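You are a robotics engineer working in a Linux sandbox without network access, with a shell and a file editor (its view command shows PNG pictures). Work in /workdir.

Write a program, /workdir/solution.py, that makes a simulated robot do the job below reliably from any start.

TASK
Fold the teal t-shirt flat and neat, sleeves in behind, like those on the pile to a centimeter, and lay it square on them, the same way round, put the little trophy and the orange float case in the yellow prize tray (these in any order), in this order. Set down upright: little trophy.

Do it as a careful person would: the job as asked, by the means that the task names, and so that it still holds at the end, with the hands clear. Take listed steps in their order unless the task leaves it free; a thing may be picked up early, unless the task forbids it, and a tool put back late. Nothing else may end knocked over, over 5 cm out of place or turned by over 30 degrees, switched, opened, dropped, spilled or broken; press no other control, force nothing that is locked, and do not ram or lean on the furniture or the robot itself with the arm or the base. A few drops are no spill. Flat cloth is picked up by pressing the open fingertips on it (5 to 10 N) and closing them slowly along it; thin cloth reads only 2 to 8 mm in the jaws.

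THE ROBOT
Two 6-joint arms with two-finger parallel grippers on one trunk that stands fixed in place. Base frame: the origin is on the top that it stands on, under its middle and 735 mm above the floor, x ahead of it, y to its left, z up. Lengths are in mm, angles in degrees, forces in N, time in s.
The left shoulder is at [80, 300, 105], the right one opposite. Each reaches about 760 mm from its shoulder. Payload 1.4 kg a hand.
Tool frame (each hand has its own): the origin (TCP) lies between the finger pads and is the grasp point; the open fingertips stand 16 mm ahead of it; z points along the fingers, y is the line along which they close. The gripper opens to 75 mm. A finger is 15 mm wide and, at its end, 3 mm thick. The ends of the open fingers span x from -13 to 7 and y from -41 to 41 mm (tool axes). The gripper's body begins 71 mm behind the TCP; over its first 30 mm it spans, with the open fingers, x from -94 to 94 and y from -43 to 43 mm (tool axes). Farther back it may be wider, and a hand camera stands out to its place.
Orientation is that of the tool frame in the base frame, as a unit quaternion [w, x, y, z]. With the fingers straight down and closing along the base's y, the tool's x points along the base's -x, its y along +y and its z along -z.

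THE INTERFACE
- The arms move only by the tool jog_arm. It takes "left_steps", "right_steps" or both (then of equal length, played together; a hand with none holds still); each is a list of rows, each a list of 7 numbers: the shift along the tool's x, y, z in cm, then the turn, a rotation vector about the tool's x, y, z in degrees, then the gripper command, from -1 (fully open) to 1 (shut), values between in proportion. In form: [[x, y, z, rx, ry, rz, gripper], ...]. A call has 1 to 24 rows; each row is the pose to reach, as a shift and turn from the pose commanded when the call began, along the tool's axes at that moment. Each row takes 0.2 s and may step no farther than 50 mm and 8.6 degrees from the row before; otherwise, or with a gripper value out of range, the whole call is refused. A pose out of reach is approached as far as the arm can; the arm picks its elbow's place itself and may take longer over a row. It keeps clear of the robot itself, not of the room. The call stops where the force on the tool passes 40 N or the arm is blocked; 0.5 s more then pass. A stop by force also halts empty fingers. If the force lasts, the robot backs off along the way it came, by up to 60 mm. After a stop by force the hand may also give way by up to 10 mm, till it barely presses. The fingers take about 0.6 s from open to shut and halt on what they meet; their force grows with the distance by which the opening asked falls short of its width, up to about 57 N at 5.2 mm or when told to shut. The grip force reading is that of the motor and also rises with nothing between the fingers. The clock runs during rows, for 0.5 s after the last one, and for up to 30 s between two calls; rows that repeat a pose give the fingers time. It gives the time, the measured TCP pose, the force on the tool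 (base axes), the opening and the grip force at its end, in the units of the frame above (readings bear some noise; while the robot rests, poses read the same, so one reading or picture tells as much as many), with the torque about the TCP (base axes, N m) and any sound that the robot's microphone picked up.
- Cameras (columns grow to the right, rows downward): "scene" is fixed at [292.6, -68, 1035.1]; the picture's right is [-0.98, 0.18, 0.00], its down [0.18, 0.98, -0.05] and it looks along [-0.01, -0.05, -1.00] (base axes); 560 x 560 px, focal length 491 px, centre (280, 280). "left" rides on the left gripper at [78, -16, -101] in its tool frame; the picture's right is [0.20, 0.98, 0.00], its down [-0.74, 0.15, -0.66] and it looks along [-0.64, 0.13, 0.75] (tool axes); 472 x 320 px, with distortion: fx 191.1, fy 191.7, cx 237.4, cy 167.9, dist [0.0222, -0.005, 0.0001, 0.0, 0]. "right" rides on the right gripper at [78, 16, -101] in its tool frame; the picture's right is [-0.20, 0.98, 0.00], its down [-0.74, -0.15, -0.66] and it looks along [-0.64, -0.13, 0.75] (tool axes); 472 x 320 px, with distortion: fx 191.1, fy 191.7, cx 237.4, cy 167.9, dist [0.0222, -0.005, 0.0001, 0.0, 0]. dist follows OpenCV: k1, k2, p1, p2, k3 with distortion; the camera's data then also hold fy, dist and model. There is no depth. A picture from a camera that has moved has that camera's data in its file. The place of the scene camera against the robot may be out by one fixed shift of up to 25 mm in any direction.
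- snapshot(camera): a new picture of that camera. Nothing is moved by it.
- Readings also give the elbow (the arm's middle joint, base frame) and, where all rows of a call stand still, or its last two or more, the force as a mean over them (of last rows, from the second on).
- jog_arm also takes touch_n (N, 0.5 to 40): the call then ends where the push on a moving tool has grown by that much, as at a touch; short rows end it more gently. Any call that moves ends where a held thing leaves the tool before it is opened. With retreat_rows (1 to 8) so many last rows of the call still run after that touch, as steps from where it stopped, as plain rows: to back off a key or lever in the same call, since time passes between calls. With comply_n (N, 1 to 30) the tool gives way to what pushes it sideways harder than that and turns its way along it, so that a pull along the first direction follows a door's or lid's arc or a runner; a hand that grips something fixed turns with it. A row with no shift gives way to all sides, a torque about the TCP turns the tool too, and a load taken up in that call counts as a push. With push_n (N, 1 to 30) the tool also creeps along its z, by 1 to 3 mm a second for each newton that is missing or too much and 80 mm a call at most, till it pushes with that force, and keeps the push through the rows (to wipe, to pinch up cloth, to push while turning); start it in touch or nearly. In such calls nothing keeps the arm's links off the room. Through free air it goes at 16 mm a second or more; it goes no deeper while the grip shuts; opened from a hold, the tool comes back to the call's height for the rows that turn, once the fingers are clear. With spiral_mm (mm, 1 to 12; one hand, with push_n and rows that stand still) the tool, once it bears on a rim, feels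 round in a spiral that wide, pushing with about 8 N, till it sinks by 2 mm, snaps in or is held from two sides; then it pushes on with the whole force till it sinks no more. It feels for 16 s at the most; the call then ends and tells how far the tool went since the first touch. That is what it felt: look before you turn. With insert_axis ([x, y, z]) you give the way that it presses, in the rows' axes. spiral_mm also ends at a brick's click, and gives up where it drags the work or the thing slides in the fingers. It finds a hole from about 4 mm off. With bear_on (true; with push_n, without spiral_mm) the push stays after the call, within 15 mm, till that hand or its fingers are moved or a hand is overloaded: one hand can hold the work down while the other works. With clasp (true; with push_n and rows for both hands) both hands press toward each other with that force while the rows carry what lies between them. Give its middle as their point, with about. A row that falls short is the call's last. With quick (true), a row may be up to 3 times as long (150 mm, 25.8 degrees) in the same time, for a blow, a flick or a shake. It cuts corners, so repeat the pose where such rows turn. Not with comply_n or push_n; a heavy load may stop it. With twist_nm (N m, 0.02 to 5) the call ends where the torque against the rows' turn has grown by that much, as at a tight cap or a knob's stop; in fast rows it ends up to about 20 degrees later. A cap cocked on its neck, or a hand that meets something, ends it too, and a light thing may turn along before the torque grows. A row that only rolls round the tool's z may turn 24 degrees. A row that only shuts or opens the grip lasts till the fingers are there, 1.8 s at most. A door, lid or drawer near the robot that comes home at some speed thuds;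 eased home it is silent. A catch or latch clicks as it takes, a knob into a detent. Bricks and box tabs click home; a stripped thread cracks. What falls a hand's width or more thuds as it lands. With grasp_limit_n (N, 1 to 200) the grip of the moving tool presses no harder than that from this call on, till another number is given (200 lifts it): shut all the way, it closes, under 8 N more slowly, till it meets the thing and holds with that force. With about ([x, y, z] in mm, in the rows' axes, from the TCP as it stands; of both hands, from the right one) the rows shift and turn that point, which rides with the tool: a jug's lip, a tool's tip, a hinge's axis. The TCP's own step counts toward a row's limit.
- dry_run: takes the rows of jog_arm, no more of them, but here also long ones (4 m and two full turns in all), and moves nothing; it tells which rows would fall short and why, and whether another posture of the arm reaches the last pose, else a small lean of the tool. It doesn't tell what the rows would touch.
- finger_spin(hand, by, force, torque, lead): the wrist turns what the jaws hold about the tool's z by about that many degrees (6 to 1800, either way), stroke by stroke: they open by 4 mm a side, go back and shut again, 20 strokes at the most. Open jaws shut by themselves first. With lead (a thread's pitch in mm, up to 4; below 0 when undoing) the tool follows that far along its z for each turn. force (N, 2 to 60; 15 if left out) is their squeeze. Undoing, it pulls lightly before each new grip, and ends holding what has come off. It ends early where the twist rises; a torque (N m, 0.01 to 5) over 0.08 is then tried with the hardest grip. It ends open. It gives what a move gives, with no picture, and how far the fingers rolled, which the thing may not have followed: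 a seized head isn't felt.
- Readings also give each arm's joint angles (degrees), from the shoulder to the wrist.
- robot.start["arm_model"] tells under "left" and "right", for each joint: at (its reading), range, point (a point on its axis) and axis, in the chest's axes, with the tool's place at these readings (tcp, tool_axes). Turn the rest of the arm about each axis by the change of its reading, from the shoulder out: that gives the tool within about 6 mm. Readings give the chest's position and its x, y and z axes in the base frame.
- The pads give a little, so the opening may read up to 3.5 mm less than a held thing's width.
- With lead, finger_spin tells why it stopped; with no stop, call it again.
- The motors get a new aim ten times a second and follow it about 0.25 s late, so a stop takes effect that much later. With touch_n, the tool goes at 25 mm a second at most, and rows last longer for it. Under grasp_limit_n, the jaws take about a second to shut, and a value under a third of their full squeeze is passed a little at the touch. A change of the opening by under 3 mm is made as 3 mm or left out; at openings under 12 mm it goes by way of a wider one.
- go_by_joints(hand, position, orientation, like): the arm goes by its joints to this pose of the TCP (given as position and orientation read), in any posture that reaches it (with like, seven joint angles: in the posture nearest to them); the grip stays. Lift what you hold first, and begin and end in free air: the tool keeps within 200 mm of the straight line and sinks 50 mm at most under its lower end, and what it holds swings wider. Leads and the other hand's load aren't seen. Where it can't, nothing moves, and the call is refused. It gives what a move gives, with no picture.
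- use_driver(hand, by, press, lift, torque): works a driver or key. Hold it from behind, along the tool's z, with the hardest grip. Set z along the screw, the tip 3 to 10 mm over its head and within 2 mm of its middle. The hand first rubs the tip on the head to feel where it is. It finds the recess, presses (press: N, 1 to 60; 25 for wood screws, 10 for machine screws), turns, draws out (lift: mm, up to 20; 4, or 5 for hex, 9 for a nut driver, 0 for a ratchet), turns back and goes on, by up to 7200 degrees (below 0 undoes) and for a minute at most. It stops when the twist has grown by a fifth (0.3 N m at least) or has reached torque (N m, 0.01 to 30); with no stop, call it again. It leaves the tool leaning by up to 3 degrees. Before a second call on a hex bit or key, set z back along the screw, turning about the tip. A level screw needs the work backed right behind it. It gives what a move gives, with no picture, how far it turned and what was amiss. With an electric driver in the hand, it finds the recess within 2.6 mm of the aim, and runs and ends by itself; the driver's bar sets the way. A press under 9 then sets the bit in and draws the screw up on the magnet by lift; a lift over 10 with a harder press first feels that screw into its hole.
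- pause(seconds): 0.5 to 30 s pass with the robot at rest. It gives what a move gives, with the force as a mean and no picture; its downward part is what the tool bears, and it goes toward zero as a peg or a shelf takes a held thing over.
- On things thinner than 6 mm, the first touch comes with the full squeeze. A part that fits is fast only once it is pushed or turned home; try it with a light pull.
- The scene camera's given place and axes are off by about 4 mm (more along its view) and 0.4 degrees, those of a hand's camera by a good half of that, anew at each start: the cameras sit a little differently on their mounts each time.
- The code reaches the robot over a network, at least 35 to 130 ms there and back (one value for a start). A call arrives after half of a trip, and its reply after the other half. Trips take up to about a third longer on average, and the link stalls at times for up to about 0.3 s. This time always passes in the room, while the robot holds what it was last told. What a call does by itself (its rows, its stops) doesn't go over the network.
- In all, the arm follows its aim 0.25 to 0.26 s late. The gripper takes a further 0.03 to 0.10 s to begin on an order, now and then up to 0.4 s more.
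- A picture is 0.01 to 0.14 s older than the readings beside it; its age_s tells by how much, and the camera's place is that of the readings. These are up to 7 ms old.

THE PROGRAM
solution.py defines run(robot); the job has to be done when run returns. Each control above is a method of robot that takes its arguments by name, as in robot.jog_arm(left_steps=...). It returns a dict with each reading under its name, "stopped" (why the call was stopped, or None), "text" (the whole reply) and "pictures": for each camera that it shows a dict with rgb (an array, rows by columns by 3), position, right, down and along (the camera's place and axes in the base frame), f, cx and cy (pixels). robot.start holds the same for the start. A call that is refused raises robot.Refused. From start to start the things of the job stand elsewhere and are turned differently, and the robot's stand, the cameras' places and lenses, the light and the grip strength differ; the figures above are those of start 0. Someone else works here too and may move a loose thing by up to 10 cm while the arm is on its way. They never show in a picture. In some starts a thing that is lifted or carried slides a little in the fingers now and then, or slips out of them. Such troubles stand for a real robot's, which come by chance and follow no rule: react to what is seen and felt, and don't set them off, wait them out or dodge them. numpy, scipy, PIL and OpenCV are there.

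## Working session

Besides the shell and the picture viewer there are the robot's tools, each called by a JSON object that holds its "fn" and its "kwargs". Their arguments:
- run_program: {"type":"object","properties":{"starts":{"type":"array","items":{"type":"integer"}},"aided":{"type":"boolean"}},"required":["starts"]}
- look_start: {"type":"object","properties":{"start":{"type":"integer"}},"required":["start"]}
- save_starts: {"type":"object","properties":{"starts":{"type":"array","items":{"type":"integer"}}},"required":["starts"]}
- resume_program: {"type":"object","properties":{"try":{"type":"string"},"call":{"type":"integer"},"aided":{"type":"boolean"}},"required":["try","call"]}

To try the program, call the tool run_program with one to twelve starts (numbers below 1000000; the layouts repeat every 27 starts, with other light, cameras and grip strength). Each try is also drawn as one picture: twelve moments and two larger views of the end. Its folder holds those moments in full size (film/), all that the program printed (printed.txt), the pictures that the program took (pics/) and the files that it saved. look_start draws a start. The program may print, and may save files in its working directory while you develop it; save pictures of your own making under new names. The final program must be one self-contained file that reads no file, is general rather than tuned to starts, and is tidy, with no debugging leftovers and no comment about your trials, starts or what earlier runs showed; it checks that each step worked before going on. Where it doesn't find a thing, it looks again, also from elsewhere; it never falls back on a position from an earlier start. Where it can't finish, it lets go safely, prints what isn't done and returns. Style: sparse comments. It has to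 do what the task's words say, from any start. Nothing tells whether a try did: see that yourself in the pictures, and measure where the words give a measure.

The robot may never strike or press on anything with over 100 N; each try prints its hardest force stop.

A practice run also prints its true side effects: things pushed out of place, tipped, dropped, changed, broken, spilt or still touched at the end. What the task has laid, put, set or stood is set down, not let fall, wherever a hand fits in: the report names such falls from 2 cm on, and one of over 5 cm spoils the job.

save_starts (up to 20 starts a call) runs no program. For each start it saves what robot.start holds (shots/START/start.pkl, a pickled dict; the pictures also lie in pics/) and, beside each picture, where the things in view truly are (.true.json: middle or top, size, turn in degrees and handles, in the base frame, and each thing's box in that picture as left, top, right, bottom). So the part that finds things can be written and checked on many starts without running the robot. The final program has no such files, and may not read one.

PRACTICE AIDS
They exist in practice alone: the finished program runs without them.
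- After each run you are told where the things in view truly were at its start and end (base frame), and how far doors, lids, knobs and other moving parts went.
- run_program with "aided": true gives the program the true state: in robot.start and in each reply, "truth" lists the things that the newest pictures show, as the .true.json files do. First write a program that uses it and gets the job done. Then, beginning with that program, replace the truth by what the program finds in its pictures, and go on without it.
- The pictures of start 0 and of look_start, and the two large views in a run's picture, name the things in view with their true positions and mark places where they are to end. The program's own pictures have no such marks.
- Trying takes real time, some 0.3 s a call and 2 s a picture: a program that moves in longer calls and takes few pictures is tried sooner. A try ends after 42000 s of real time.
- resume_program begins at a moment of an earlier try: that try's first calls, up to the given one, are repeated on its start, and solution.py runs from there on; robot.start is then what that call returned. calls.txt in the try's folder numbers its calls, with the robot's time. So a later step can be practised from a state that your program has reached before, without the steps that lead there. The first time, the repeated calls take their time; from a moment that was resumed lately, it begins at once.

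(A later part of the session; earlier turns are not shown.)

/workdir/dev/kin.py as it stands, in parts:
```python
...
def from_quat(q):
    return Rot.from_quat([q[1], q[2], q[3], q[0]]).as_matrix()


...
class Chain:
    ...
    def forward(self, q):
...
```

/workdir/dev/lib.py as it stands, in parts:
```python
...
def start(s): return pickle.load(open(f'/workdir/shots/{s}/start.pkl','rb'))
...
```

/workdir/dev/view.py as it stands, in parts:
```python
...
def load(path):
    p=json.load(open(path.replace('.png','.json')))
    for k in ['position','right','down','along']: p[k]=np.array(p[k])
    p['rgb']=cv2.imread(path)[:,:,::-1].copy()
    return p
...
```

```bash
cd /workdir; ls; ls dev; ls runs | tail -30; cat dev/kin.py dev/mot.py
```

```text
dev
pics
runs
shots
solution.py
start0
build.py
cal0.py
e1.py
e2.py
e3.py
kin.py
lib.py
m0.png
m1.png
m2.png
mont.py
mot.py
o.png
o2.png
pnp.pkl
t1.py
t2.py
t3.py
t4.py
t5.py
t6.py
tmpl.py
view.py
vis.py
002_start1
004_start24
005_start21
005_start22
005_start3
005_start9
006_start14
006_start16
006_start21
006_start22
006_start24
006_start3
006_start7
006_start9
import numpy as np
from scipy.spatial.transform import Rotation as Rot

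DOWN = np.diag([-1.0, 1.0, -1.0])


def rot(axis, deg):
    return Rot.from_rotvec(np.radians(deg) * np.asarray(axis, float)).as_matrix()


def tool_axes(heading, tilt=0.0, roll=0.0):
    """Fingers down, rolled about the vertical, leaning `tilt` toward `heading`."""
    return rot([0, 0, 1], heading) @ rot([0, 1, 0], -tilt) @ rot([0, 0, 1], roll) @ DOWN


def from_quat(q):
    return Rot.from_quat([q[1], q[2], q[3], q[0]]).as_matrix()


def to_quat(R):
    x, y, z, w = Rot.from_matrix(R).as_quat()
    return [float(w), float(x), float(y), float(z)]


class Chain:
    USED = [0, 1, 3, 4, 5, 6]

    def __init__(self, model, chest):
        self.at = np.array(model['at'])[self.USED]
        self.range = np.array(model['range'])[self.USED]
        self.point = np.array(model['point'])[self.USED] + chest
        axis = np.array(model['axis'])[self.USED]
        self.axis = axis / np.linalg.norm(axis, axis=1)[:, None]
        self.tcp = np.array(model['tcp']) + chest
        self.R = Rot.from_matrix(np.array(model['tool_axes']).T).as_matrix()

    def forward(self, q):
        R, t = np.eye(3), np.zeros(3)
        points, axes = [], []
        for p, a, d in zip(self.point, self.axis, q - self.at):
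            points.append(R @ p + t)
            axes.append(R @ a)
            Q = rot(a, d)
            t = R @ (p - Q @ p) + t
            R = R @ Q
        return R @ self.tcp + t, R @ self.R, np.array(points), np.array(axes)

    def inverse(self, p, R, q=None, margin=0):
        if q is None:
            b = self.point[0]
            head = np.degrees(np.arctan2(p[1] - b[1], p[0] - b[0]))
            q = np.array([head * self.axis[0][2], 45, 75, 50, 90, 0.0])
        q = q.copy()
        for _ in range(80):
            pc, Rc, pts, axs = self.forward(q)
            e = np.r_[p - pc, 200 * Rot.from_matrix(R @ Rc.T).as_rotvec()]
            if np.linalg.norm(e) < 0.05:
                break
            J = np.vstack([np.cross(axs, pc - pts).T, 200 * axs.T])
            dq = np.degrees(J.T @ np.linalg.solve(J @ J.T + 100 * np.eye(6), e))
            dq *= min(1, 20 / np.abs(dq).max())
            q = np.clip(q + dq, self.range[:, 0] + margin, self.range[:, 1] - margin)
        return q, np.linalg.norm(e)
import time, pickle
import cv2
np.set_printoptions(precision=1, suppress=True, linewidth=200)


def grip_for(gap):
    return float(np.clip(1 - 2 * gap / 75.0, -1, 1))


class Bot:
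    def __init__(self, robot):
        self.robot = robot
        self.last = robot.start
        self.p, self.R, self.g = {}, {}, {}
        for h in ('left', 'right'):
            self.p[h], self.R[h] = self.pose(h)
            self.g[h] = -1.0
        self.t0 = time.time()
        self.log = []

    def pose(self, h):
        return np.array(self.last[h + '_position']), from_quat(self.last[h + '_orientation'])

    def note(self, r, hands, tag=''):
        self.last = r
        for h in hands:
            p, R = self.pose(h)
            dr = np.degrees(Rot.from_matrix(R @ self.R[h].T).as_rotvec())
            print(f"{tag} t={r['t']:.1f} w={time.time()-self.t0:.0f} {h} cmd={self.p[h]} d={p-self.p[h]} dr={dr} F={np.array(r[h+'_ft_force'])} gap={r[h+'_finger_gap']} gf={r[h+'_gripper_force']} stop={r['stopped']}")

    def joints_to(self, h, p, R):
        r = self.robot.go_by_joints(hand=h, position=[float(v) for v in p], orientation=to_quat(R))
        self.p[h], self.R[h] = np.array(p, float), R
        self.note(r, [h], 'gbj')

    def play(self, paths, tag='', **kw):
        n = max(len(v) for v in paths.values())
        for a in range(0, n, 24):
            args = {}
            for h, path in paths.items():
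                path = list(path) + [path[-1]] * (n - len(path))
                rows = []
                for p, R, g in path[a:a + 24]:
                    rows.append([*(self.R[h].T @ (p - self.p[h]) / 10), *np.degrees(Rot.from_matrix(self.R[h].T @ R).as_rotvec()), g])
                args[h + '_steps'] = [[float(v) for v in r] for r in rows]
                self.p[h], self.R[h], self.g[h] = p, R, g
            r = self.robot.jog_arm(**args, **kw)
            self.note(r, paths, tag)
            if r['stopped']:
                break
        return r

    def line(self, h, ways, step=40, turn=8, n=None):
        p0, R0, g0 = self.p[h], self.R[h], self.g[h]
        out = []
        for p, R, g in ways:
            p = p0 if p is None else np.array(p, float)
            R = R0 if R is None else R
            g = g0 if g is None else g
            w = Rot.from_matrix(R0.T @ R).as_rotvec()
            k = n or max(1, int(np.ceil(max(np.linalg.norm(p - p0) / step, np.degrees(np.linalg.norm(w)) / turn))))
            for i in range(1, k + 1):
                out.append((p0 + (p - p0) * i / k, R0 @ Rot.from_rotvec(w * i / k).as_matrix(), g0 + (g - g0) * i / k))
            p0, R0, g0 = p, R, g
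        return out

    def go(self, h, p=None, R=None, g=None, step=40, n=None, tag='go', **kw):
        return self.play({h: self.line(h, [(p, R, g)], step, n=n)}, tag, **kw)

    def snap(self, cam):
        r = self.robot.snapshot(camera=cam)
        self.log.append(r)
        pickle.dump(self.log, open('log.pkl', 'wb'))
        print('snap', cam, len(self.log) - 1, f'w={time.time()-self.t0:.0f}')
        return r['pictures'][cam]


def truth(r, name):
    return [t for t in r['truth'] if t['name'] == name]
```

```bash
cd /workdir; cat dev/vis.py dev/lib.py dev/build.py dev/view.py dev/e2.py
```

```text
from scipy.ndimage import map_coordinates
from scipy.optimize import least_squares

# Half of the open shirt's outline: (along from the neck, across from the middle).
HALF = np.array([(0, 0), (-1.5, 21), (-6.5, 40), (-16.5, 53.7), (-5.3, 65), (25, 140.6), (54, 198.5),
                 (87.3, 252.3), (97.5, 260.2), (187.3, 204.3), (169.5, 166.8), (436, 166.5)])
OUTLINE = np.vstack([HALF, HALF[:0:-1] * [1, -1]])
PLATE_HOLES = np.array([(40, 210), (80, 210), (40, 250), (80, 250)], float)


class View:
    def __init__(self, pic):
        self.rgb = pic['rgb']
        self.pos = np.array(pic['position'], float)
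        self.R = Rot.from_matrix(np.array([pic['right'], pic['down'], pic['along']]).T).as_matrix()
        self.f = np.array([pic['f'], pic.get('fy', pic['f'])])
        self.c = np.array([pic['cx'], pic['cy']]) - 0.5
        self.k = pic['dist'][:2] if 'dist' in pic else (0.0, 0.0)
        f = self.rgb.astype(np.float32)
        self.teal = (np.minimum(f[..., 1], 1.1 * f[..., 2]) - f[..., 0]) / (f.max(-1) + 12)

    def moved(self, d):
        v = copy.copy(self)
        v.pos = self.pos + d[:3]
        v.R = Rot.from_rotvec(np.radians(d[3:])).as_matrix() @ self.R
        return v

    def project(self, P):
        Q = (np.asarray(P, float) - self.pos) @ self.R
        xy = Q[..., :2] / np.maximum(Q[..., 2:], 1e-3)
        r2 = np.minimum((xy ** 2).sum(-1, keepdims=True), 4)
        return self.c + self.f * xy * (1 + self.k[0] * r2 + self.k[1] * r2 ** 2)

    def rays(self, uv):
        xd = (np.asarray(uv, float) - self.c) / self.f
        xy = xd
        for _ in range(4):
            r2 = (xy ** 2).sum(-1, keepdims=True)
            xy = xd / (1 + self.k[0] * r2 + self.k[1] * r2 ** 2)
        return np.concatenate([xy, np.ones_like(xy[..., :1])], -1) @ self.R.T

    def ground(self, uv, z):
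        d = self.rays(uv)
        return self.pos + d * ((z - self.pos[2]) / np.minimum(d[..., 2], -1e-3))[..., None]

    def inside(self, uv, margin=2):
        h, w = self.rgb.shape[:2]
        return (uv[..., 0] > margin) & (uv[..., 0] < w - 1 - margin) & (uv[..., 1] > margin) & (uv[..., 1] < h - 1 - margin)

    def sample(self, img, uv):
        return map_coordinates(img, [uv[..., 1], uv[..., 0]], order=1, mode='nearest')

    def top_view(self, img, xs, ys, z):
        X, Y = np.meshgrid(xs, ys, indexing='ij')
        uv = self.project(np.stack([X, Y, np.full(X.shape, z)], -1)).astype(np.float32)
        return cv2.remap(img, uv[..., 0], uv[..., 1], cv2.INTER_LINEAR), self.inside(uv)


def with_z(xy, z):
    xy = np.asarray(xy, float)
    return np.concatenate([xy, np.full(xy.shape[:-1] + (1,), z)], -1)


def placed(pose, uv):
    return np.asarray(uv, float) @ rot([0, 0, 1], pose[2])[:2, :2].T + pose[:2]


def edge_points(poly, step, skip=3.0):
    """Points along a polygon with their outward normals."""
    area = np.sum(poly[:, 0] * np.roll(poly[:, 1], -1) - poly[:, 1] * np.roll(poly[:, 0], -1))
    pts, normals = [], []
    for a, b in zip(poly, np.roll(poly, -1, 0)):
        length = np.linalg.norm(b - a)
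        if length < 2 * skip + 1:
            continue
        d = (b - a) / length
        for s in np.linspace(skip, length - skip, max(2, int(length / step))):
            pts.append(a + s * d)
            normals.append(np.sign(area) * np.array([d[1], -d[0]]))
    return np.array(pts), np.array(normals)


def find_edges(view, pts, normals, z, reach):
    """Pixels where cloth gives way to bare table, searched along the normals."""
    s = np.linspace(-reach, reach, int(4 * reach) + 1)
    uv = view.project(with_z(pts[:, None] + s[:, None] * normals[:, None], z))
    teal = view.sample(view.teal, uv)
    light = view.sample(view.rgb.max(-1).astype(np.float32), uv)
    ok = view.inside(uv).all(1)
    found = np.zeros((len(pts), 2))
    for i in np.flatnonzero(ok):
        t = teal[i]
        hi, lo = np.percentile(t, 90), np.percentile(t, 10)
        level = (hi + lo) / 2
        ks = np.flatnonzero((t[:-1] >= level) & (t[1:] < level))
        if hi < 0.22 or hi - lo < 0.2 or not len(ks):
            ok[i] = False
            continue
        k = ks[np.argmin(np.abs(s[ks]))]
        if np.median(light[i, k + 1:]) < 0.62 * np.median(light[i, :k + 1]):
            ok[i] = False
            continue
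        found[i] = uv[i, k] + (uv[i, k + 1] - uv[i, k]) * (t[k] - level) / (t[k] - t[k + 1])
    return found, ok


def find_holes(view):
    """The bolt holes of the arms' base plates: their true places and their pixels."""
    grey = view.rgb.mean(-1).astype(np.float32)
    true, seen = [], []
    for side in (1, -1):
        holes = PLATE_HOLES * [1, side]
        xs, ys = np.arange(-10, 131.0), side * 230 + np.arange(-70, 71.0)
        top, valid = view.top_view(grey, xs, ys, 0)
        top = np.log(top + 10)
        spot = cv2.GaussianBlur(top, (0, 0), 1.5) - cv2.dilate(cv2.GaussianBlur(top, (0, 0), 1.0), RING)
        spot[cv2.erode(valid.astype(np.uint8), np.ones((15, 15))) == 0] = 0
        near = np.clip(cv2.dilate(spot, np.ones((3, 3))), 0, 0.2)
        score = near[:-40, :-40] + near[40:, :-40] + near[:-40, 40:] + near[40:, 40:]
        i, j = np.unravel_index(np.argmax(score), score.shape)
        if score[i, j] < 0.4:
            continue
        for h in holes:
            a, b = i + int(h[0] - 40), j + int(h[1] - holes[:, 1].min())
            if min(a, b) < 5 or max(a, b) > 135 or near[a, b] < 0.08:
                continue
            patch = top[a - 5:a + 6, b - 5:b + 6]
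            w = np.maximum(patch - (np.median(patch) + patch.max()) / 2, 0)
            xy = [(w.sum(1) * xs[a - 5:a + 6]).sum() / w.sum(), (w.sum(0) * ys[b - 5:b + 6]).sum() / w.sum()]
            true.append(h)
            seen.append(view.project(with_z(xy, 0)))
    return np.array(true).reshape(-1, 2), np.array(seen).reshape(-1, 2)


RING = cv2.circle(np.zeros((15, 15), np.uint8), (7, 7), 7, 1, 1)


def rough_shirt(view):
    res = 4.0
    xs, ys = np.arange(0, 800, res), np.arange(-520, 480, res)
    top, valid = view.top_view(view.teal, xs, ys, 2)
    light, _ = view.top_view(view.rgb.max(-1), xs, ys, 2)
    vote = np.where(top > 0.25, 1.0, np.where(light > 70, -1.0, 0.0)).astype(np.float32) * valid
    best = None
    for yaw in range(-30, 31, 2):
        poly = placed(np.array([100.0, 320.0, yaw]), OUTLINE) / res
        mask = cv2.fillPoly(np.zeros((155, 160), np.uint8), [np.round(poly[:, ::-1]).astype(np.int32)], 1)
        rim = cv2.dilate(mask, np.ones((7, 7))) - mask
        score = cv2.matchTemplate(np.pad(vote, 30).astype(np.float32), (mask - 1.0 * rim).astype(np.float32), cv2.TM_CCORR)
        i, j = np.unravel_index(np.argmax(score), score.shape)
        if best is None or score[i, j] > best[0]:
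            best = score[i, j] / 1.0, np.array([xs[0] + (i - 30) * res + 100, ys[0] + (j - 30) * res + 320, yaw])
    return best[1]


def calibrate_scene(view):
    """The scene camera's error and the open shirt's pose, from the plates' holes and the shirt's outline."""
    holes, hole_px = find_holes(view)
    pts, normals = edge_points(OUTLINE, 8)
    x = np.r_[np.zeros(6), rough_shirt(view)]
    for reach in (14, 7, 6):
        found, ok = find_edges(view.moved(x[:6]), placed(x[6:], pts), placed(np.r_[0, 0, x[8]], normals), 2, reach)

        def misfit(x):
            v = view.moved(x[:6])
            off = v.ground(found[ok], 2)[:, :2] - placed(x[6:], pts[ok])
            edge = (off * placed(np.r_[0, 0, x[8]], normals[ok])).sum(1)
            return np.r_[edge / 1.5, (v.ground(hole_px, 0)[:, :2] - holes).ravel() / 0.5, x[:3] / 14, x[3:6] / 0.35]
        x = least_squares(misfit, x, loss='soft_l1').x
    return x[:6], x[6:], len(holes), ok.mean(), np.std(misfit(x)[:ok.sum()]) * 1.5
import copy, cv2, pickle, json, glob, os, sys, time
exec(open('/workdir/dev/kin.py').read())
exec(open('/workdir/dev/vis.py').read())
np.set_printoptions(precision=1,suppress=True,linewidth=200)
def start(s): return pickle.load(open(f'/workdir/shots/{s}/start.pkl','rb'))
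def things(s):
    th={}
    for c in ['scene','left','right']:
        for t in json.load(open(f'/workdir/shots/{s}/pics/000_{c}.true.json'))['things']:
            n=t['name']
            if n.startswith('folded'): n='pile_top' if t['centre'][2]>20 else 'pile_low'
            th[n]=t
    return th
def true_pose(t):
    c=np.array(t['own_corners'])[:,:2]; n=np.array(t['neck'])[:2]
    u=(c[0]+c[1])/2-n; v=(c[3]-c[2])+(c[0]-c[1]); 
    d=u/np.linalg.norm(u)+2*np.array([v[1],-v[0]])/np.linalg.norm(v)
    yaw=np.degrees(np.arctan2(d[1],d[0]))
    m=(c.sum(0)+n)/5-rot([0,0,1],yaw)[:2,:2]@[(434*2+88*2)/5,0]
    return np.r_[m,yaw]
def loadpic(path):
    p=json.load(open(path.replace('.png','.json')))
    p['rgb']=cv2.imread(path)[:,:,::-1].copy()
    return p
CAM={'left':(np.array([78,-16,-101.]),np.array([[0.20,0.98,0],[-0.74,0.15,-0.66],[-0.64,0.13,0.75]]).T),
     'right':(np.array([78,16,-101.]),np.array([[-0.20,0.98,0],[-0.74,-0.15,-0.66],[-0.64,-0.13,0.75]]).T)}
import sys, pickle, glob
# build.py experiment.py start:variant ...
table={}
for a in sys.argv[2:]:
    s,v=a.split(':')
    st=pickle.load(open(f'shots/{s}/start.pkl','rb'))
    table[round(float(st['pictures']['scene']['f']),1)]=v
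src=''.join(open(f).read()+'\n' for f in ['dev/kin.py','dev/mot.py'])+f'\nVAR={table}\n'+open(sys.argv[1]).read()
open('solution.py','w').write(src)
import pickle, json, numpy as np, cv2, sys, glob, os
def load(path):
    p=json.load(open(path.replace('.png','.json')))
    for k in ['position','right','down','along']: p[k]=np.array(p[k])
    p['rgb']=cv2.imread(path)[:,:,::-1].copy()
    return p
def proj(p,P):
    P=np.atleast_2d(P)-p['position']
    z=np.maximum(P@p['along'],1e-3)
    x,y=(P@p['right'])/z,(P@p['down'])/z
    if 'dist' in p:
        r2=np.minimum(x*x+y*y,4); k=1+p['dist'][0]*r2+p['dist'][1]*r2*r2
        x,y=x*k,y*k
    return np.stack([p['cx']+p['f']*x,p['cy']+p.get('fy',p['f'])*y],-1)
def ortho(p,x0,x1,y0,y1,res,z=2,grid=True):
    xs=np.arange(x1,x0,-res); ys=np.arange(y1,y0,-res)
    X,Y=np.meshgrid(xs,ys,indexing='ij')
    uv=proj(p,np.stack([X.ravel(),Y.ravel(),np.full(X.size,z)],-1)).reshape(X.shape+(2,)).astype(np.float32)
    im=cv2.remap(p['rgb'],uv[...,0]-.5,uv[...,1]-.5,cv2.INTER_CUBIC)[:,:,::-1].copy()
    if grid:
        for x in range(int(np.ceil(x0/50))*50,int(x1),50):
            for y in range(int(np.ceil(y0/50))*50,int(y1),50):
                cv2.circle(im,(int((y1-y)/res),int((x1-x)/res)),1,(0,0,255) if x%100==0 and y%100==0 else (255,255,255),-1)
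        for x in range(int(np.ceil(x0/100))*100,int(x1),100): cv2.putText(im,str(x),(0,int((x1-x)/res)+4),0,0.35,(0,0,255))
        for y in range(int(np.ceil(y0/100))*100,int(y1),100): cv2.putText(im,str(y),(int((y1-y)/res)-10,im.shape[0]-3),0,0.35,(0,0,255))
    return im
def sheet(ims,cols,out):
    h=max(i.shape[0] for i in ims); w=max(i.shape[1] for i in ims)
    ims=[cv2.copyMakeBorder(i,0,h-i.shape[0],0,w-i.shape[1],0) for i in ims]
    while len(ims)%cols: ims.append(np.zeros_like(ims[0]))
    cv2.imwrite(out,np.vstack([np.hstack(ims[i:i+cols]) for i in range(0,len(ims),cols)]))
if __name__=='__main__':
    # view.py mode cols files...   mode: raw | o | o:x0,x1,y0,y1,res,z
    mode,cols=sys.argv[1],int(sys.argv[2])
    ims=[]
    for f in sys.argv[3:]:
        if mode=='raw' or ('scene' not in f and mode[0]!='O'): im=cv2.imread(f)
        else:
            a=[float(v) for v in mode[2:].split(',')] if len(mode)>1 else [50,670,-330,370,1.5,2]
            im=ortho(load(f),*a)
        cv2.putText(im,f.split('/')[1][:12]+' '+os.path.basename(f)[:-4],(30,14),0,0.45,(0,255,255),1)
        ims.append(im)
    sheet(ims,cols,'dev/o.png')

def shirt_frame(r):
    t = truth(r, 'teal t-shirt')[0]
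    c = np.array(t['own_corners'])
    n = np.array(t['neck'])[:2]
    u = (c[0, :2] + c[1, :2]) / 2 - n
    u /= np.linalg.norm(u)
    v = np.array([-u[1], u[0]])
    return (lambda a, b, z: np.r_[n + a * u + b * v, z]), np.degrees(np.arctan2(u[1], u[0]))


def show(b, tag):
    b.snap('scene')
    t = truth(b.log[-1], 'teal t-shirt')[0]
    print(tag, {k: t[k] for k in t if k not in ('name', 'box')})


def pinch_path(b, h, p, R, gap, deep):
    path = b.line(h, [(p + [0, 0, 22], R, grip_for(gap)), (p + [0, 0, 6], None, None)], step=20)
    path += [(p - [0, 0, deep * k / 2], R, grip_for(gap)) for k in (1, 2)]
    path += [(p - [0, 0, deep + 0.3], R, grip_for(gap))]
    n = int(gap / 6)
    path += [(p - [0, 0, deep + 0.6 * (k % 2)], R, grip_for(gap * (1 - k / n))) for k in range(1, n + 1)]
    return path


def arc(p0, p1, R0, R1, height, n):
    w = Rot.from_matrix(R0.T @ R1).as_rotvec()
    out = []
    for k in range(1, n + 1):
        s = k / n
        a = 0.5 * s + 0.5 * (1 - np.cos(np.pi * s)) / 2
        p = p0 + (p1 - p0) * a
        p[2] += height * np.sin(np.pi * s)
        out.append((p, R0 @ Rot.from_rotvec(w * s).as_matrix(), 1.0))
    return out


PARK = {'left': ([180, 480, 220], tool_axes(55, 30)), 'right': ([180, -480, 220], tool_axes(-55, 30))}


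def park(b, h):
    b.joints_to(h, *PARK[h])


def one_fold(b, h, p0, p1, R0, R1, height, gap=36, deep=9, n=14):
    b.joints_to(h, p0 + [0, 0, 70], R0)
    b.go(h, g=grip_for(gap))
    b.snap(h)
    b.play({h: pinch_path(b, h, p0, R0, gap, deep)}, 'pinch')
    b.snap(h)
    b.play({h: [(p0, R0, 1.0)] + arc(p0, p1, R0, R1, height, n)}, 'arc')
    b.snap(h); b.snap('scene')
    back = -R1[:, 2]
    b.play({h: b.line(h, [(p1 + [0, 0, 1], None, grip_for(30)), (p1 + [0, 0, 2], None, None), (p1 + back * 30, None, None), (p1 + back * 30 + [0, 0, 50], None, None)], step=25)}, 'release')
    b.snap(h)


def run(robot):
    b = Bot(robot)
    var = VAR[round(float(robot.start['pictures']['scene']['f']), 1)]
    print('variant', var)
    W, yaw = shirt_frame(robot.start)
    park(b, 'left'); park(b, 'right')
    show(b, 'start')
    for h, s in (('left', 1), ('right', -1)):
        for p, R in [((300, 200, 100), tool_axes(-25, 0)), ((250, 150, 130), tool_axes(-45, 0)), ((200, 100, 110), tool_axes(-30, 0)), ((350, 100, 60), tool_axes(-10, 0))]:
            p = np.array(p, float); p[1] *= s
            if s < 0:
                R = np.diag([1, -1, 1]) @ R @ np.diag([1, -1, 1])
            b.joints_to(h, p, R)
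            b.snap(h)
        park(b, h)
    F = 96
    h = 'right'
    if var in 'CD':
        R = tool_axes(yaw + 10, 25)
        one_fold(b, h, W(420, -146, 17), W(420, -(2 * F - 146) + 8, 28), R, R, 35, n=8, deep=14)
        park(b, h); show(b, 'hem')
    if var in 'AC':
        one_fold(b, h, W(130, -213, 19), W(130, 213 - 2 * F + 10, 32), tool_axes(yaw + 31), rot([1, 0, 0], -30) @ tool_axes(yaw - 20), 65)
    if var in 'BD':
        one_fold(b, h, W(160, -195, 19), W(160 - (10 if var == 'B' else 0), 195 - 2 * F + 10, 32), tool_axes(yaw + 20), tool_axes(yaw - 10), 60)
    park(b, h); show(b, 'end')
```

View /workdir/start0/pics/000_scene.png

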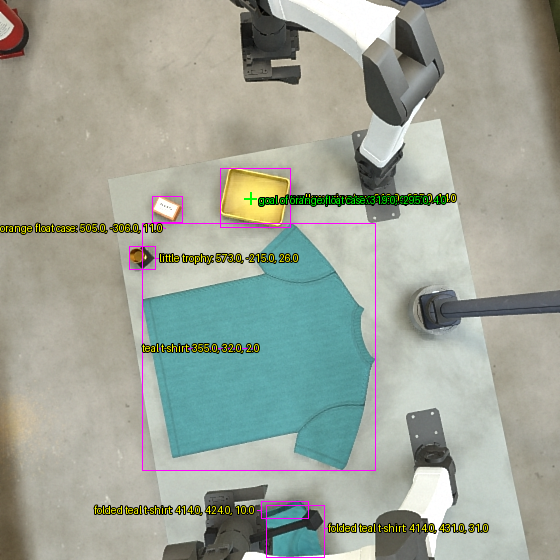

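```bash
cd /workdir; cat dev/t6.py; cat dev/e3.py; python3 -c "
import json
for t in json.load(open('shots/0/pics/000_scene.true.json'))['things']: print(t)
"
```

```text
exec(open('dev/lib.py').read())
out=pickle.load(open('dev/pnp.pkl','rb'))
def grav(ch,q):
    p,R,pts,ax=ch.forward(q)
    coms=[(pts[1]+pts[2])/2,(pts[2]+pts[3])/2,pts[4],pts[5],p-R[:,2]*95-R[:,0]*35]; m=[1.47,0.98,0.47,0.4,0.7]
    first=[0,0,1,2,3,4]
    return np.array([sum(np.cross(c-pts[j],[0,0,-9.81*mm])@ax[j]/1000 for c,mm in list(zip(coms,m))[first[j]:]) for j in range(6)])
np.set_printoptions(precision=2)
for (s,h),L in out.items():
    st=start(s); ch=Chain(st['arm_model'][h],np.array(st['chest position']))
    prev=None
    for l in L:
        l['q']=np.array(l['r'][h+'_joint angles'])[ch.USED]
        l['tau']=grav(ch,l['q']); l['dir']=np.tanh((l['q']-prev)/2) if prev is not None else np.zeros(6); prev=l['q']
        l['p'],l['Rt'],l['pts'],l['ax']=ch.forward(l['q'])
    L=[l for l in L if l['n']>50]
    def design(l,mode):
        J=np.vstack([np.cross(l['ax'],l['pos']-l['pts']).T*np.pi/180,l['ax'].T])
        M=np.zeros((6,6)); M[:3,:3]=l['Rt']; M[3:,3:]=l['Rt']
        A=[J,M]; sd=[[3]*6,[2,2,2,.25,.25,.25]]
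        if 'g' in mode: A.append(J*l['tau']); sd.append([0.01,.2,.2,.5,.5,1])
        if 'b' in mode: A.append(J*np.tanh(l['tau']/0.1)); sd.append([.01,.01,.01,1,1,1])
        if 'd' in mode: A.append(J*l['dir']); sd.append([1]*6)
        if 'k' in mode:
            B=np.zeros((6,6)); B[:3,:3]=np.eye(3); B[3:,3:]=np.eye(3); B[:3,3:]=np.cross(np.eye(3),l['pos']-l['pts'][0]).T*np.pi/180
            A.append(B); sd.append([3,3,3,.5,.5,.5])
        return np.hstack(A),np.concatenate(sd)
    for mode in ['','g','gb','gd','gbd','gbdk']:
        H=0;b=0
        for l in L:
            A,sd=design(l,mode)
            C=np.linalg.inv(l['H']+1e-6*np.eye(6))*0.5+np.diag([.5,.5,.5,.1,.1,.1])**2
            W=np.linalg.inv(C); H=H+A.T@W@A; b=b+A.T@W@l['x']; l['C']=C
        z=np.linalg.solve(H+np.diag(1/sd**2),b)
        e=[];
        for l in L:
            if np.sqrt(np.trace(l['C'][:3,:3]))>3.5: continue
            r=l['x']-design(l,mode)[0]@z
            tip=r[:3]+np.cross(np.radians(r[3:]),l['p']-l['pos'])
            e.append(np.r_[tip,l['Rt'].T@r[3:]])
        e=np.array(e)
        if s in (9,21,14) : print(s,h,mode.ljust(5),len(e),np.sqrt((e**2).mean(0)),z[:6],z[12:] if mode=='gbd' else '')

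PARK = {'left': ([180, 480, 220], tool_axes(55, 30)), 'right': ([180, -480, 220], tool_axes(-55, 30))}


def run(robot):
    b = Bot(robot)
    rng = np.random.default_rng(1)
    data = []
    t = truth(robot.start, 'teal t-shirt')[0]
    c = np.array(t['centre'])
    for h in PARK:
        b.joints_to(h, *PARK[h])
    for h, s in (('left', 1), ('right', -1)):
        ch = Chain(robot.start['arm_model'][h], np.array(robot.start['chest position']))
        n = 0
        while n < 26:
            p = np.array([rng.uniform(170, 560), c[1] + rng.uniform(-230, 230), rng.uniform(85, 200)])
            head = np.degrees(np.arctan2(p[1] - 300 * s, p[0] - 60))
            R = rot([np.cos(np.radians(head)), np.sin(np.radians(head)), 0], rng.uniform(-30, 30)) @ tool_axes(head, rng.uniform(-5, 35), rng.uniform(-100, 100))
            q, e = ch.inverse(p, R, margin=4)
            cam = p + R @ [78, -16 * s, -101]
            d = R @ [-0.45, 0.09 * s, 0.88]
            look = cam - d * cam[2] / d[2]
            if e > 0.5 or d[2] > -0.55 or cam[2] < 130 or np.abs(look[:2] - c[:2] + [60, 0]).max() > 190 or np.hypot(*cam[:2]) < 150 or s * p[1] < -200:
                continue
            try:
                b.joints_to(h, p, R)
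            except robot.Refused as e:
                print(e); continue
            n += 1
            r = b.last
            data.append((h, {k: v for k, v in r.items() if k != 'truth'}, robot.snapshot(camera=h)['pictures'][h]))
            if n % 4 == 0:
                b.go(h, p + rng.normal(0, 8, 3), R @ Rot.from_rotvec(rng.normal(0, 0.05, 3)).as_matrix())
                data.append((h, {k: v for k, v in b.last.items() if k != 'truth'}, robot.snapshot(camera=h)['pictures'][h]))
        b.joints_to(h, *PARK[h])
    pickle.dump(data, open('cal.pkl', 'wb'))
    h = 'right'
    b.joints_to(h, [300, -180, 80], tool_axes(31))
    b.go(h, g=1)
    p0, p1 = np.array([300., -180, 80]), np.array([300., 60, 80])
    r = b.play({h: b.line(h, [(p1, rot([1, 0, 0], -30) @ tool_axes(-20), None)], n=14)})
    print(r['text'])
{'name': 'teal t-shirt', 'centre': [355.0, 32.0, 2.0], 'corners': [[582.0, 204.0, 2.0], [234.0, 281.0, 3.0], [246.0, -223.0, 3.0], [590.0, -129.0, 2.0]], 'top_z': 9.0, 'own_corners': [[582.0, 204.0, 2.0], [590.0, -129.0, 2.0], [246.0, -223.0, 3.0], [234.0, 281.0, 3.0]], 'lies_open': 1.0, 'neck': [152.0, 27.0, 2.0], 'box': [142, 223, 375, 470]}
{'name': 'little trophy', 'centre': [573.0, -215.0, 26.0], 'size': [34.0, 34.0, 52.0], 'yaw': 122.0, 'tilt': 0, 'foot_top_z': [0.0, 52.0], 'box': [129, 246, 155, 269]}
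{'name': 'derby tray', 'top': [319.0, -295.0, 4.0], 'size': [94.0, 124.0], 'yaw': 68.0}
{'name': 'orange float case', 'centre': [505.0, -306.0, 11.0], 'size': [50.0, 34.0, 22.0], 'yaw': 144.0, 'tilt': 0, 'foot_top_z': [0.0, 22.0], 'box': [152, 196, 182, 222]}
{'name': 'folded teal t-shirt', 'centre': [414.0, 431.0, 31.0], 'size': [189.0, 229.0, 21.0], 'yaw': 97.0, 'tilt': 0, 'foot_top_z': [21.0, 42.0], 'box': [266, 505, 324, 557]}
{'name': 'folded teal t-shirt', 'centre': [414.0, 424.0, 10.0], 'size': [189.0, 229.0, 21.0], 'yaw': 94.0, 'tilt': 0, 'foot_top_z': [-2.0, 22.0], 'box': [261, 501, 308, 518]}
{'name': 'yellow prize tray', 'centre': [319.0, -295.0, 14.0], 'size': [100.0, 130.0, 28.0], 'yaw': 68.0, 'tilt': 0, 'foot_top_z': [0.0, 28.0], 'box': [220, 168, 290, 227]}
{'name': 'spoon case', 'centre': [392.0, 607.0, 8.0], 'size': [52.0, 30.0, 16.0], 'yaw': 82.0, 'tilt': 0, 'foot_top_z': [0.0, 16.0]}
{'name': 'jig case', 'centre': [482.0, 610.0, 8.0], 'size': [52.0, 34.0, 16.0], 'yaw': 96.0, 'tilt': 0, 'foot_top_z': [0.0, 16.0]}
{'name': 'flat box left side', 'centre': [399.0, 691.0, 2.0], 'moves': 'turns', 'axis': [-1.0, 0.0, 0.0], 'pivot': [399.0, 714.0, 2.0], 'now': 0.0, 'shut_open': [90.0, 0.0]}
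{'name': 'flat box left front ear', 'centre': [495.0, 691.0, 2.0], 'handles': [[518.0, 700.0, 2.0]], 'moves': 'turns', 'axis': [0.0, -1.0, 0.0], 'pivot': [467.0, 690.0, 2.0], 'now': -0.0, 'shut_open': [90.0, 0.0]}
```

```bash
cd /workdir; python3 - <<'E'
import cv2,numpy as np
ims=[cv2.imread(f'shots/{s}/pics/000_left.png') for s in (0,1,2,3,5,9)]
ims=[cv2.resize(i,(472,320)) for i in ims]
cv2.imwrite('dev/o.png',np.vstack([np.hstack(ims[:3]),np.hstack(ims[3:])]))
E
ls runs/005_start21 runs/005_start21/pics; cat runs/005_start21/printed.txt | cut -c1-220
```

```text
runs/005_start21:
calls.txt
film
film.png
log.pkl
pics
printed.txt
solution.py

runs/005_start21/pics:
000_left.json
000_left.png
000_right.json
000_right.png
000_scene.json
000_scene.png
003_scene.json
003_scene.png
005_left.json
005_left.png
007_left.json
007_left.png
009_left.json
009_left.png
011_left.json
011_left.png
015_right.json
015_right.png
017_right.json
017_right.png
019_right.json
019_right.png
021_right.json
021_right.png
026_right.json
026_right.png
029_right.json
029_right.png
031_right.json
031_right.png
032_scene.json
032_scene.png
034_right.json
034_right.png
036_scene.json
036_scene.png
variant B
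gbj t=1.4 w=1 left cmd=[180. 480. 220.] d=[0.5 1.8 0.6] dr=[0.1 0.1 0.2] F=[4.8 1.3 4.9] gap=74.9 gf=0.0 stop=None
gbj t=2.8 w=3 right cmd=[ 180. -480.  220.] d=[-0.8 -1.3  0.3] dr=[-0.2  0.4 -0.1] F=[ 5.2 -2.   6. ] gap=74.9 gf=0.0 stop=None
snap scene 0 w=4
start {'centre': [356.0, 40.0, 2.0], 'corners': [[587.0, 207.0, 2.0], [241.0, 292.0, 3.0], [241.0, -212.0, 3.0], [587.0, -126.0, 2.0]], 'top_z': 8.0, 'own_corners': [[587.0, 207.0, 2.0], [587.0, -126.0, 2.0], [241.0, -21
gbj t=4.5 w=5 left cmd=[300. 200. 100.] d=[ 0.2 -0.5  0.2] dr=[-0.5 -0.2  0. ] F=[-6.5  3.4 -3.8] gap=74.9 gf=0.1 stop=None
snap left 1 w=6
gbj t=5.5 w=7 left cmd=[250. 150. 130.] d=[ 0.  -1.3 -2.8] dr=[-0.2  0.2  0.4] F=[-0.7  0.5 -1.5] gap=74.9 gf=0.0 stop=None
snap left 2 w=8
gbj t=6.5 w=9 left cmd=[200. 100. 110.] d=[-0.2 -0.1  1. ] dr=[-0.2  0.1  0.1] F=[ 6.  -4.9  2.6] gap=74.9 gf=0.1 stop=None
snap left 3 w=9
gbj t=7.6 w=10 left cmd=[350. 100.  60.] d=[-0.7  0.9 -0.3] dr=[-0.2  0.   0. ] F=[-9.6  4.3 -2.6] gap=74.9 gf=0.1 stop=None
snap left 4 w=11
gbj t=9.4 w=13 left cmd=[180. 480. 220.] d=[1.2 3.4 1.3] dr=[0.8 0.1 0.5] F=[1.7 2.  1.6] gap=74.9 gf=0.0 stop=None
gbj t=11.1 w=15 right cmd=[ 300. -200.  100.] d=[1.4 1.6 1.6] dr=[ 0.9 -0.9 -0. ] F=[1.9 0.2 2.5] gap=74.9 gf=0.0 stop=None
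snap right 5 w=16
gbj t=12.1 w=17 right cmd=[ 250. -150.  130.] d=[ 0.2  0.8 -2.1] dr=[ 0.2  0.4 -0.3] F=[ 3.1  1.7 -2.2] gap=74.9 gf=0.0 stop=None
snap right 6 w=17
gbj t=13.0 w=18 right cmd=[ 200. -100.  110.] d=[-0.1  0.1 -0.3] dr=[-0.1  0.3  0.4] F=[2.9 2.7 2.5] gap=74.9 gf=0.1 stop=None
snap right 7 w=19
gbj t=14.1 w=20 right cmd=[ 350. -100.   60.] d=[0.2 0.2 0.9] dr=[ 0.3 -0.4  0.4] F=[-9.1 -5.1 -1.3] gap=74.9 gf=0.0 stop=None
snap right 8 w=20
gbj t=15.9 w=22 right cmd=[ 180. -480.  220.] d=[ 0.5 -3.5  1. ] dr=[-0.6  0.3 -0.6] F=[ 1.7 -0.2  2.5] gap=74.9 gf=0.1 stop=None
gbj t=17.6 w=24 right cmd=[ 313.2 -154.8   89. ] d=[-0.2  0.2  0.7] dr=[ 0.2 -0.1  0.1] F=[-5.7 -4.7 -3.2] gap=74.9 gf=0.0 stop=None
go t=18.6 w=25 right cmd=[ 313.2 -154.8   89. ] d=[0.5 0.4 0.8] dr=[ 0.2 -0.3 -0. ] F=[-0.5 -1.4  0. ] gap=36.0 gf=0.1 stop=None
snap right 9 w=26
pinch t=23.0 w=57 right cmd=[ 313.2 -154.8   10. ] d=[0.3 1.2 8.4] dr=[ 0.5 -0.3 -0. ] F=[-2.3 -1.6  5. ] gap=3.2 gf=51.7 stop=None
snap right 10 w=59
arc t=26.6 w=88 right cmd=[303.   53.2  32. ] d=[ 0.3 -2.4  1.3] dr=[-0.2  0.   0.4] F=[7.  9.1 2.2] gap=3.2 gf=51.8 stop=None
snap right 11 w=89
snap scene 12 w=90
release t=28.7 w=100 right cmd=[303.   53.2 112. ] d=[ 0.6 -0.8 -1.7] dr=[ 0.4 -0.4  0.2] F=[10.  10.   5.2] gap=30.2 gf=0.0 stop=None
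snap right 13 w=101
gbj t=30.8 w=103 right cmd=[ 180. -480.  220.] d=[-0.5 -0.8  0. ] dr=[ 0.2  0.5 -0.2] F=[ 1.7 -1.8  0.9] gap=30.2 gf=0.0 stop=None
snap scene 14 w=104
end {'centre': [354.0, 66.0, 5.0], 'corners': [[580.0, 203.0, 2.0], [238.0, 278.0, 2.0], [157.0, -48.0, 4.0], [586.0, -42.0, 12.0]], 'top_z': 26.0, 'own_corners': [[580.0, 203.0, 2.0], [574.0, -27.0, 6.0], [239.0, 9.0, 2
```

View /workdir/dev/o.png

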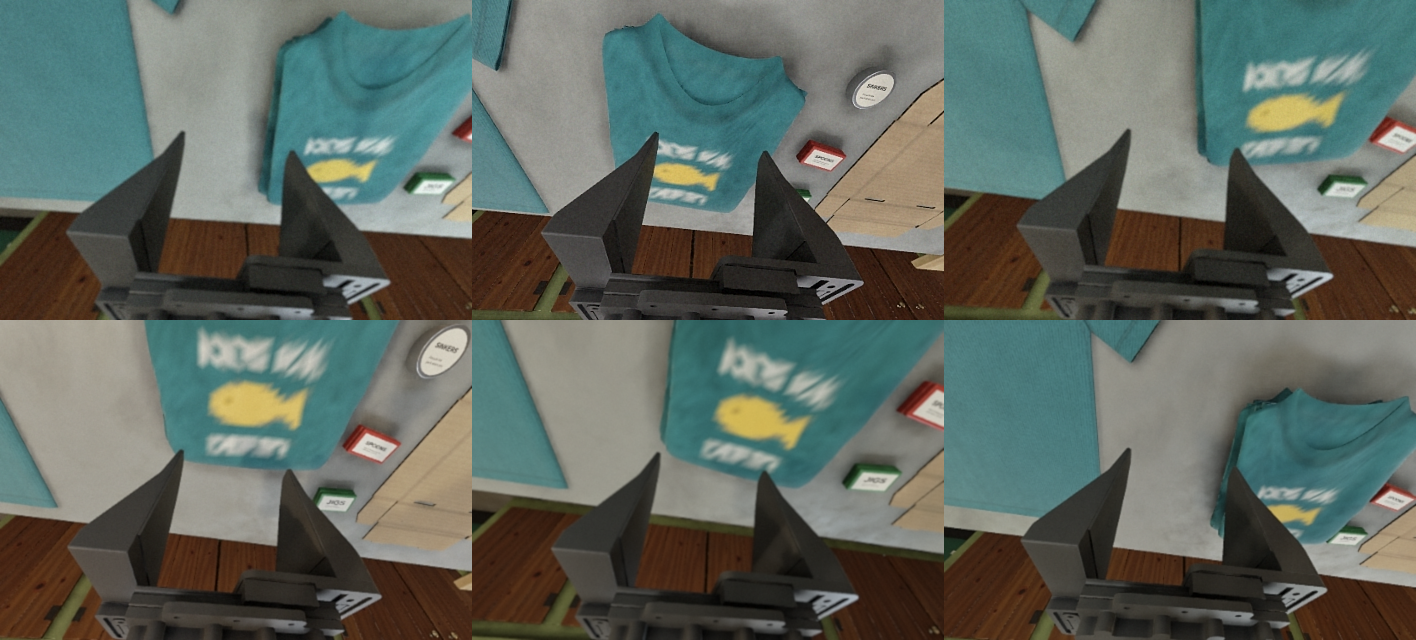

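```bash
cd /workdir; python3 dev/view.py o:100,620,-260,320,1.3,2 3 runs/005_start21/pics/{026_right,029_right,031_right,032_scene,034_right,036_scene}.png; python3 - <<'E'
exec(open('dev/lib.py').read())
for s in (9,14):
    d=pickle.load(open(f'runs/006_start{s}/cal.pkl','rb')); st=start(s)
    for h in ('left','right'):
        ch=Chain(st['arm_model'][h],np.array(st['chest position']))
        e=[]
        for hh,r,pic in d:
            if hh!=h: continue
            p,R,_,_=ch.forward(np.array(r[h+'_joint angles'])[ch.USED])
            Rr=from_quat(r[h+'_orientation'])
            e.append(np.r_[p-r[h+'_position'],np.degrees(Rot.from_matrix(R@Rr.T).as_rotvec())])
        e=np.array(e); print(s,h,e.mean(0),e.std(0)); print(ch.range.tolist())
print(st['arm_model']['left'])
E
```

```text
9 left [ 0.1  0.  -0.  -0.  -0.  -0. ] [0.2 0.2 0.2 0.1 0.1 0.1]
[[-148.0, 173.0], [-88.0, 118.0], [2.0, 175.0], [-88.0, 88.0], [2.0, 178.0], [-118.0, 118.0]]
9 right [ 0.1  0.  -0.2 -0.  -0.   0. ] [0.2 0.2 0.2 0.1 0.1 0.1]
[[-148.0, 173.0], [-88.0, 118.0], [2.0, 175.0], [-88.0, 88.0], [2.0, 178.0], [-118.0, 118.0]]
14 left [-0.   0.1 -0.2  0.   0.  -0. ] [0.2 0.2 0.2 0.1 0.1 0.1]
[[-148.0, 173.0], [-88.0, 118.0], [2.0, 175.0], [-88.0, 88.0], [2.0, 178.0], [-118.0, 118.0]]
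14 right [-0.1 -0.  -0.1  0.   0.  -0. ] [0.2 0.2 0.3 0.1 0.1 0.1]
[[-148.0, 173.0], [-88.0, 118.0], [2.0, 175.0], [-88.0, 88.0], [2.0, 178.0], [-118.0, 118.0]]
{'at': [0.41, 25.48, 0.0, 78.2, 77.45, 89.64, 0.44], 'range': [[-148.0, 173.0], [-88.0, 118.0], [0.0, 0.0], [2.0, 175.0], [-88.0, 88.0], [2.0, 178.0], [-118.0, 118.0]], 'point': [[60.0, 300.0, -40.9], [80.0, 299.8, 0.0], [80.0, 299.8, 0.0], [193.6, 299.0, 238.4], [445.8, 297.2, 238.7], [483.8, 297.0, 163.9], [443.6, 297.1, 129.4]], 'axis': [[0.0, 0.0, -1.0], [0.0071, 1.0, 0.0], [0.0, 0.0, 0.0], [0.0071, 1.0, 0.0], [0.0071, 1.0, 0.0], [0.9998, -0.0071, -0.0199], [0.0199, 0.0062, 0.9998]], 'slides': [False, False, False, False, False, False, False], 'tcp': [397.0, 296.2, -0.7], 'tool_axes': [[-0.9998, -0.0005, 0.0199], [-0.0007, 1.0, -0.0062], [-0.0199, -0.0062, -0.9998]]}
```

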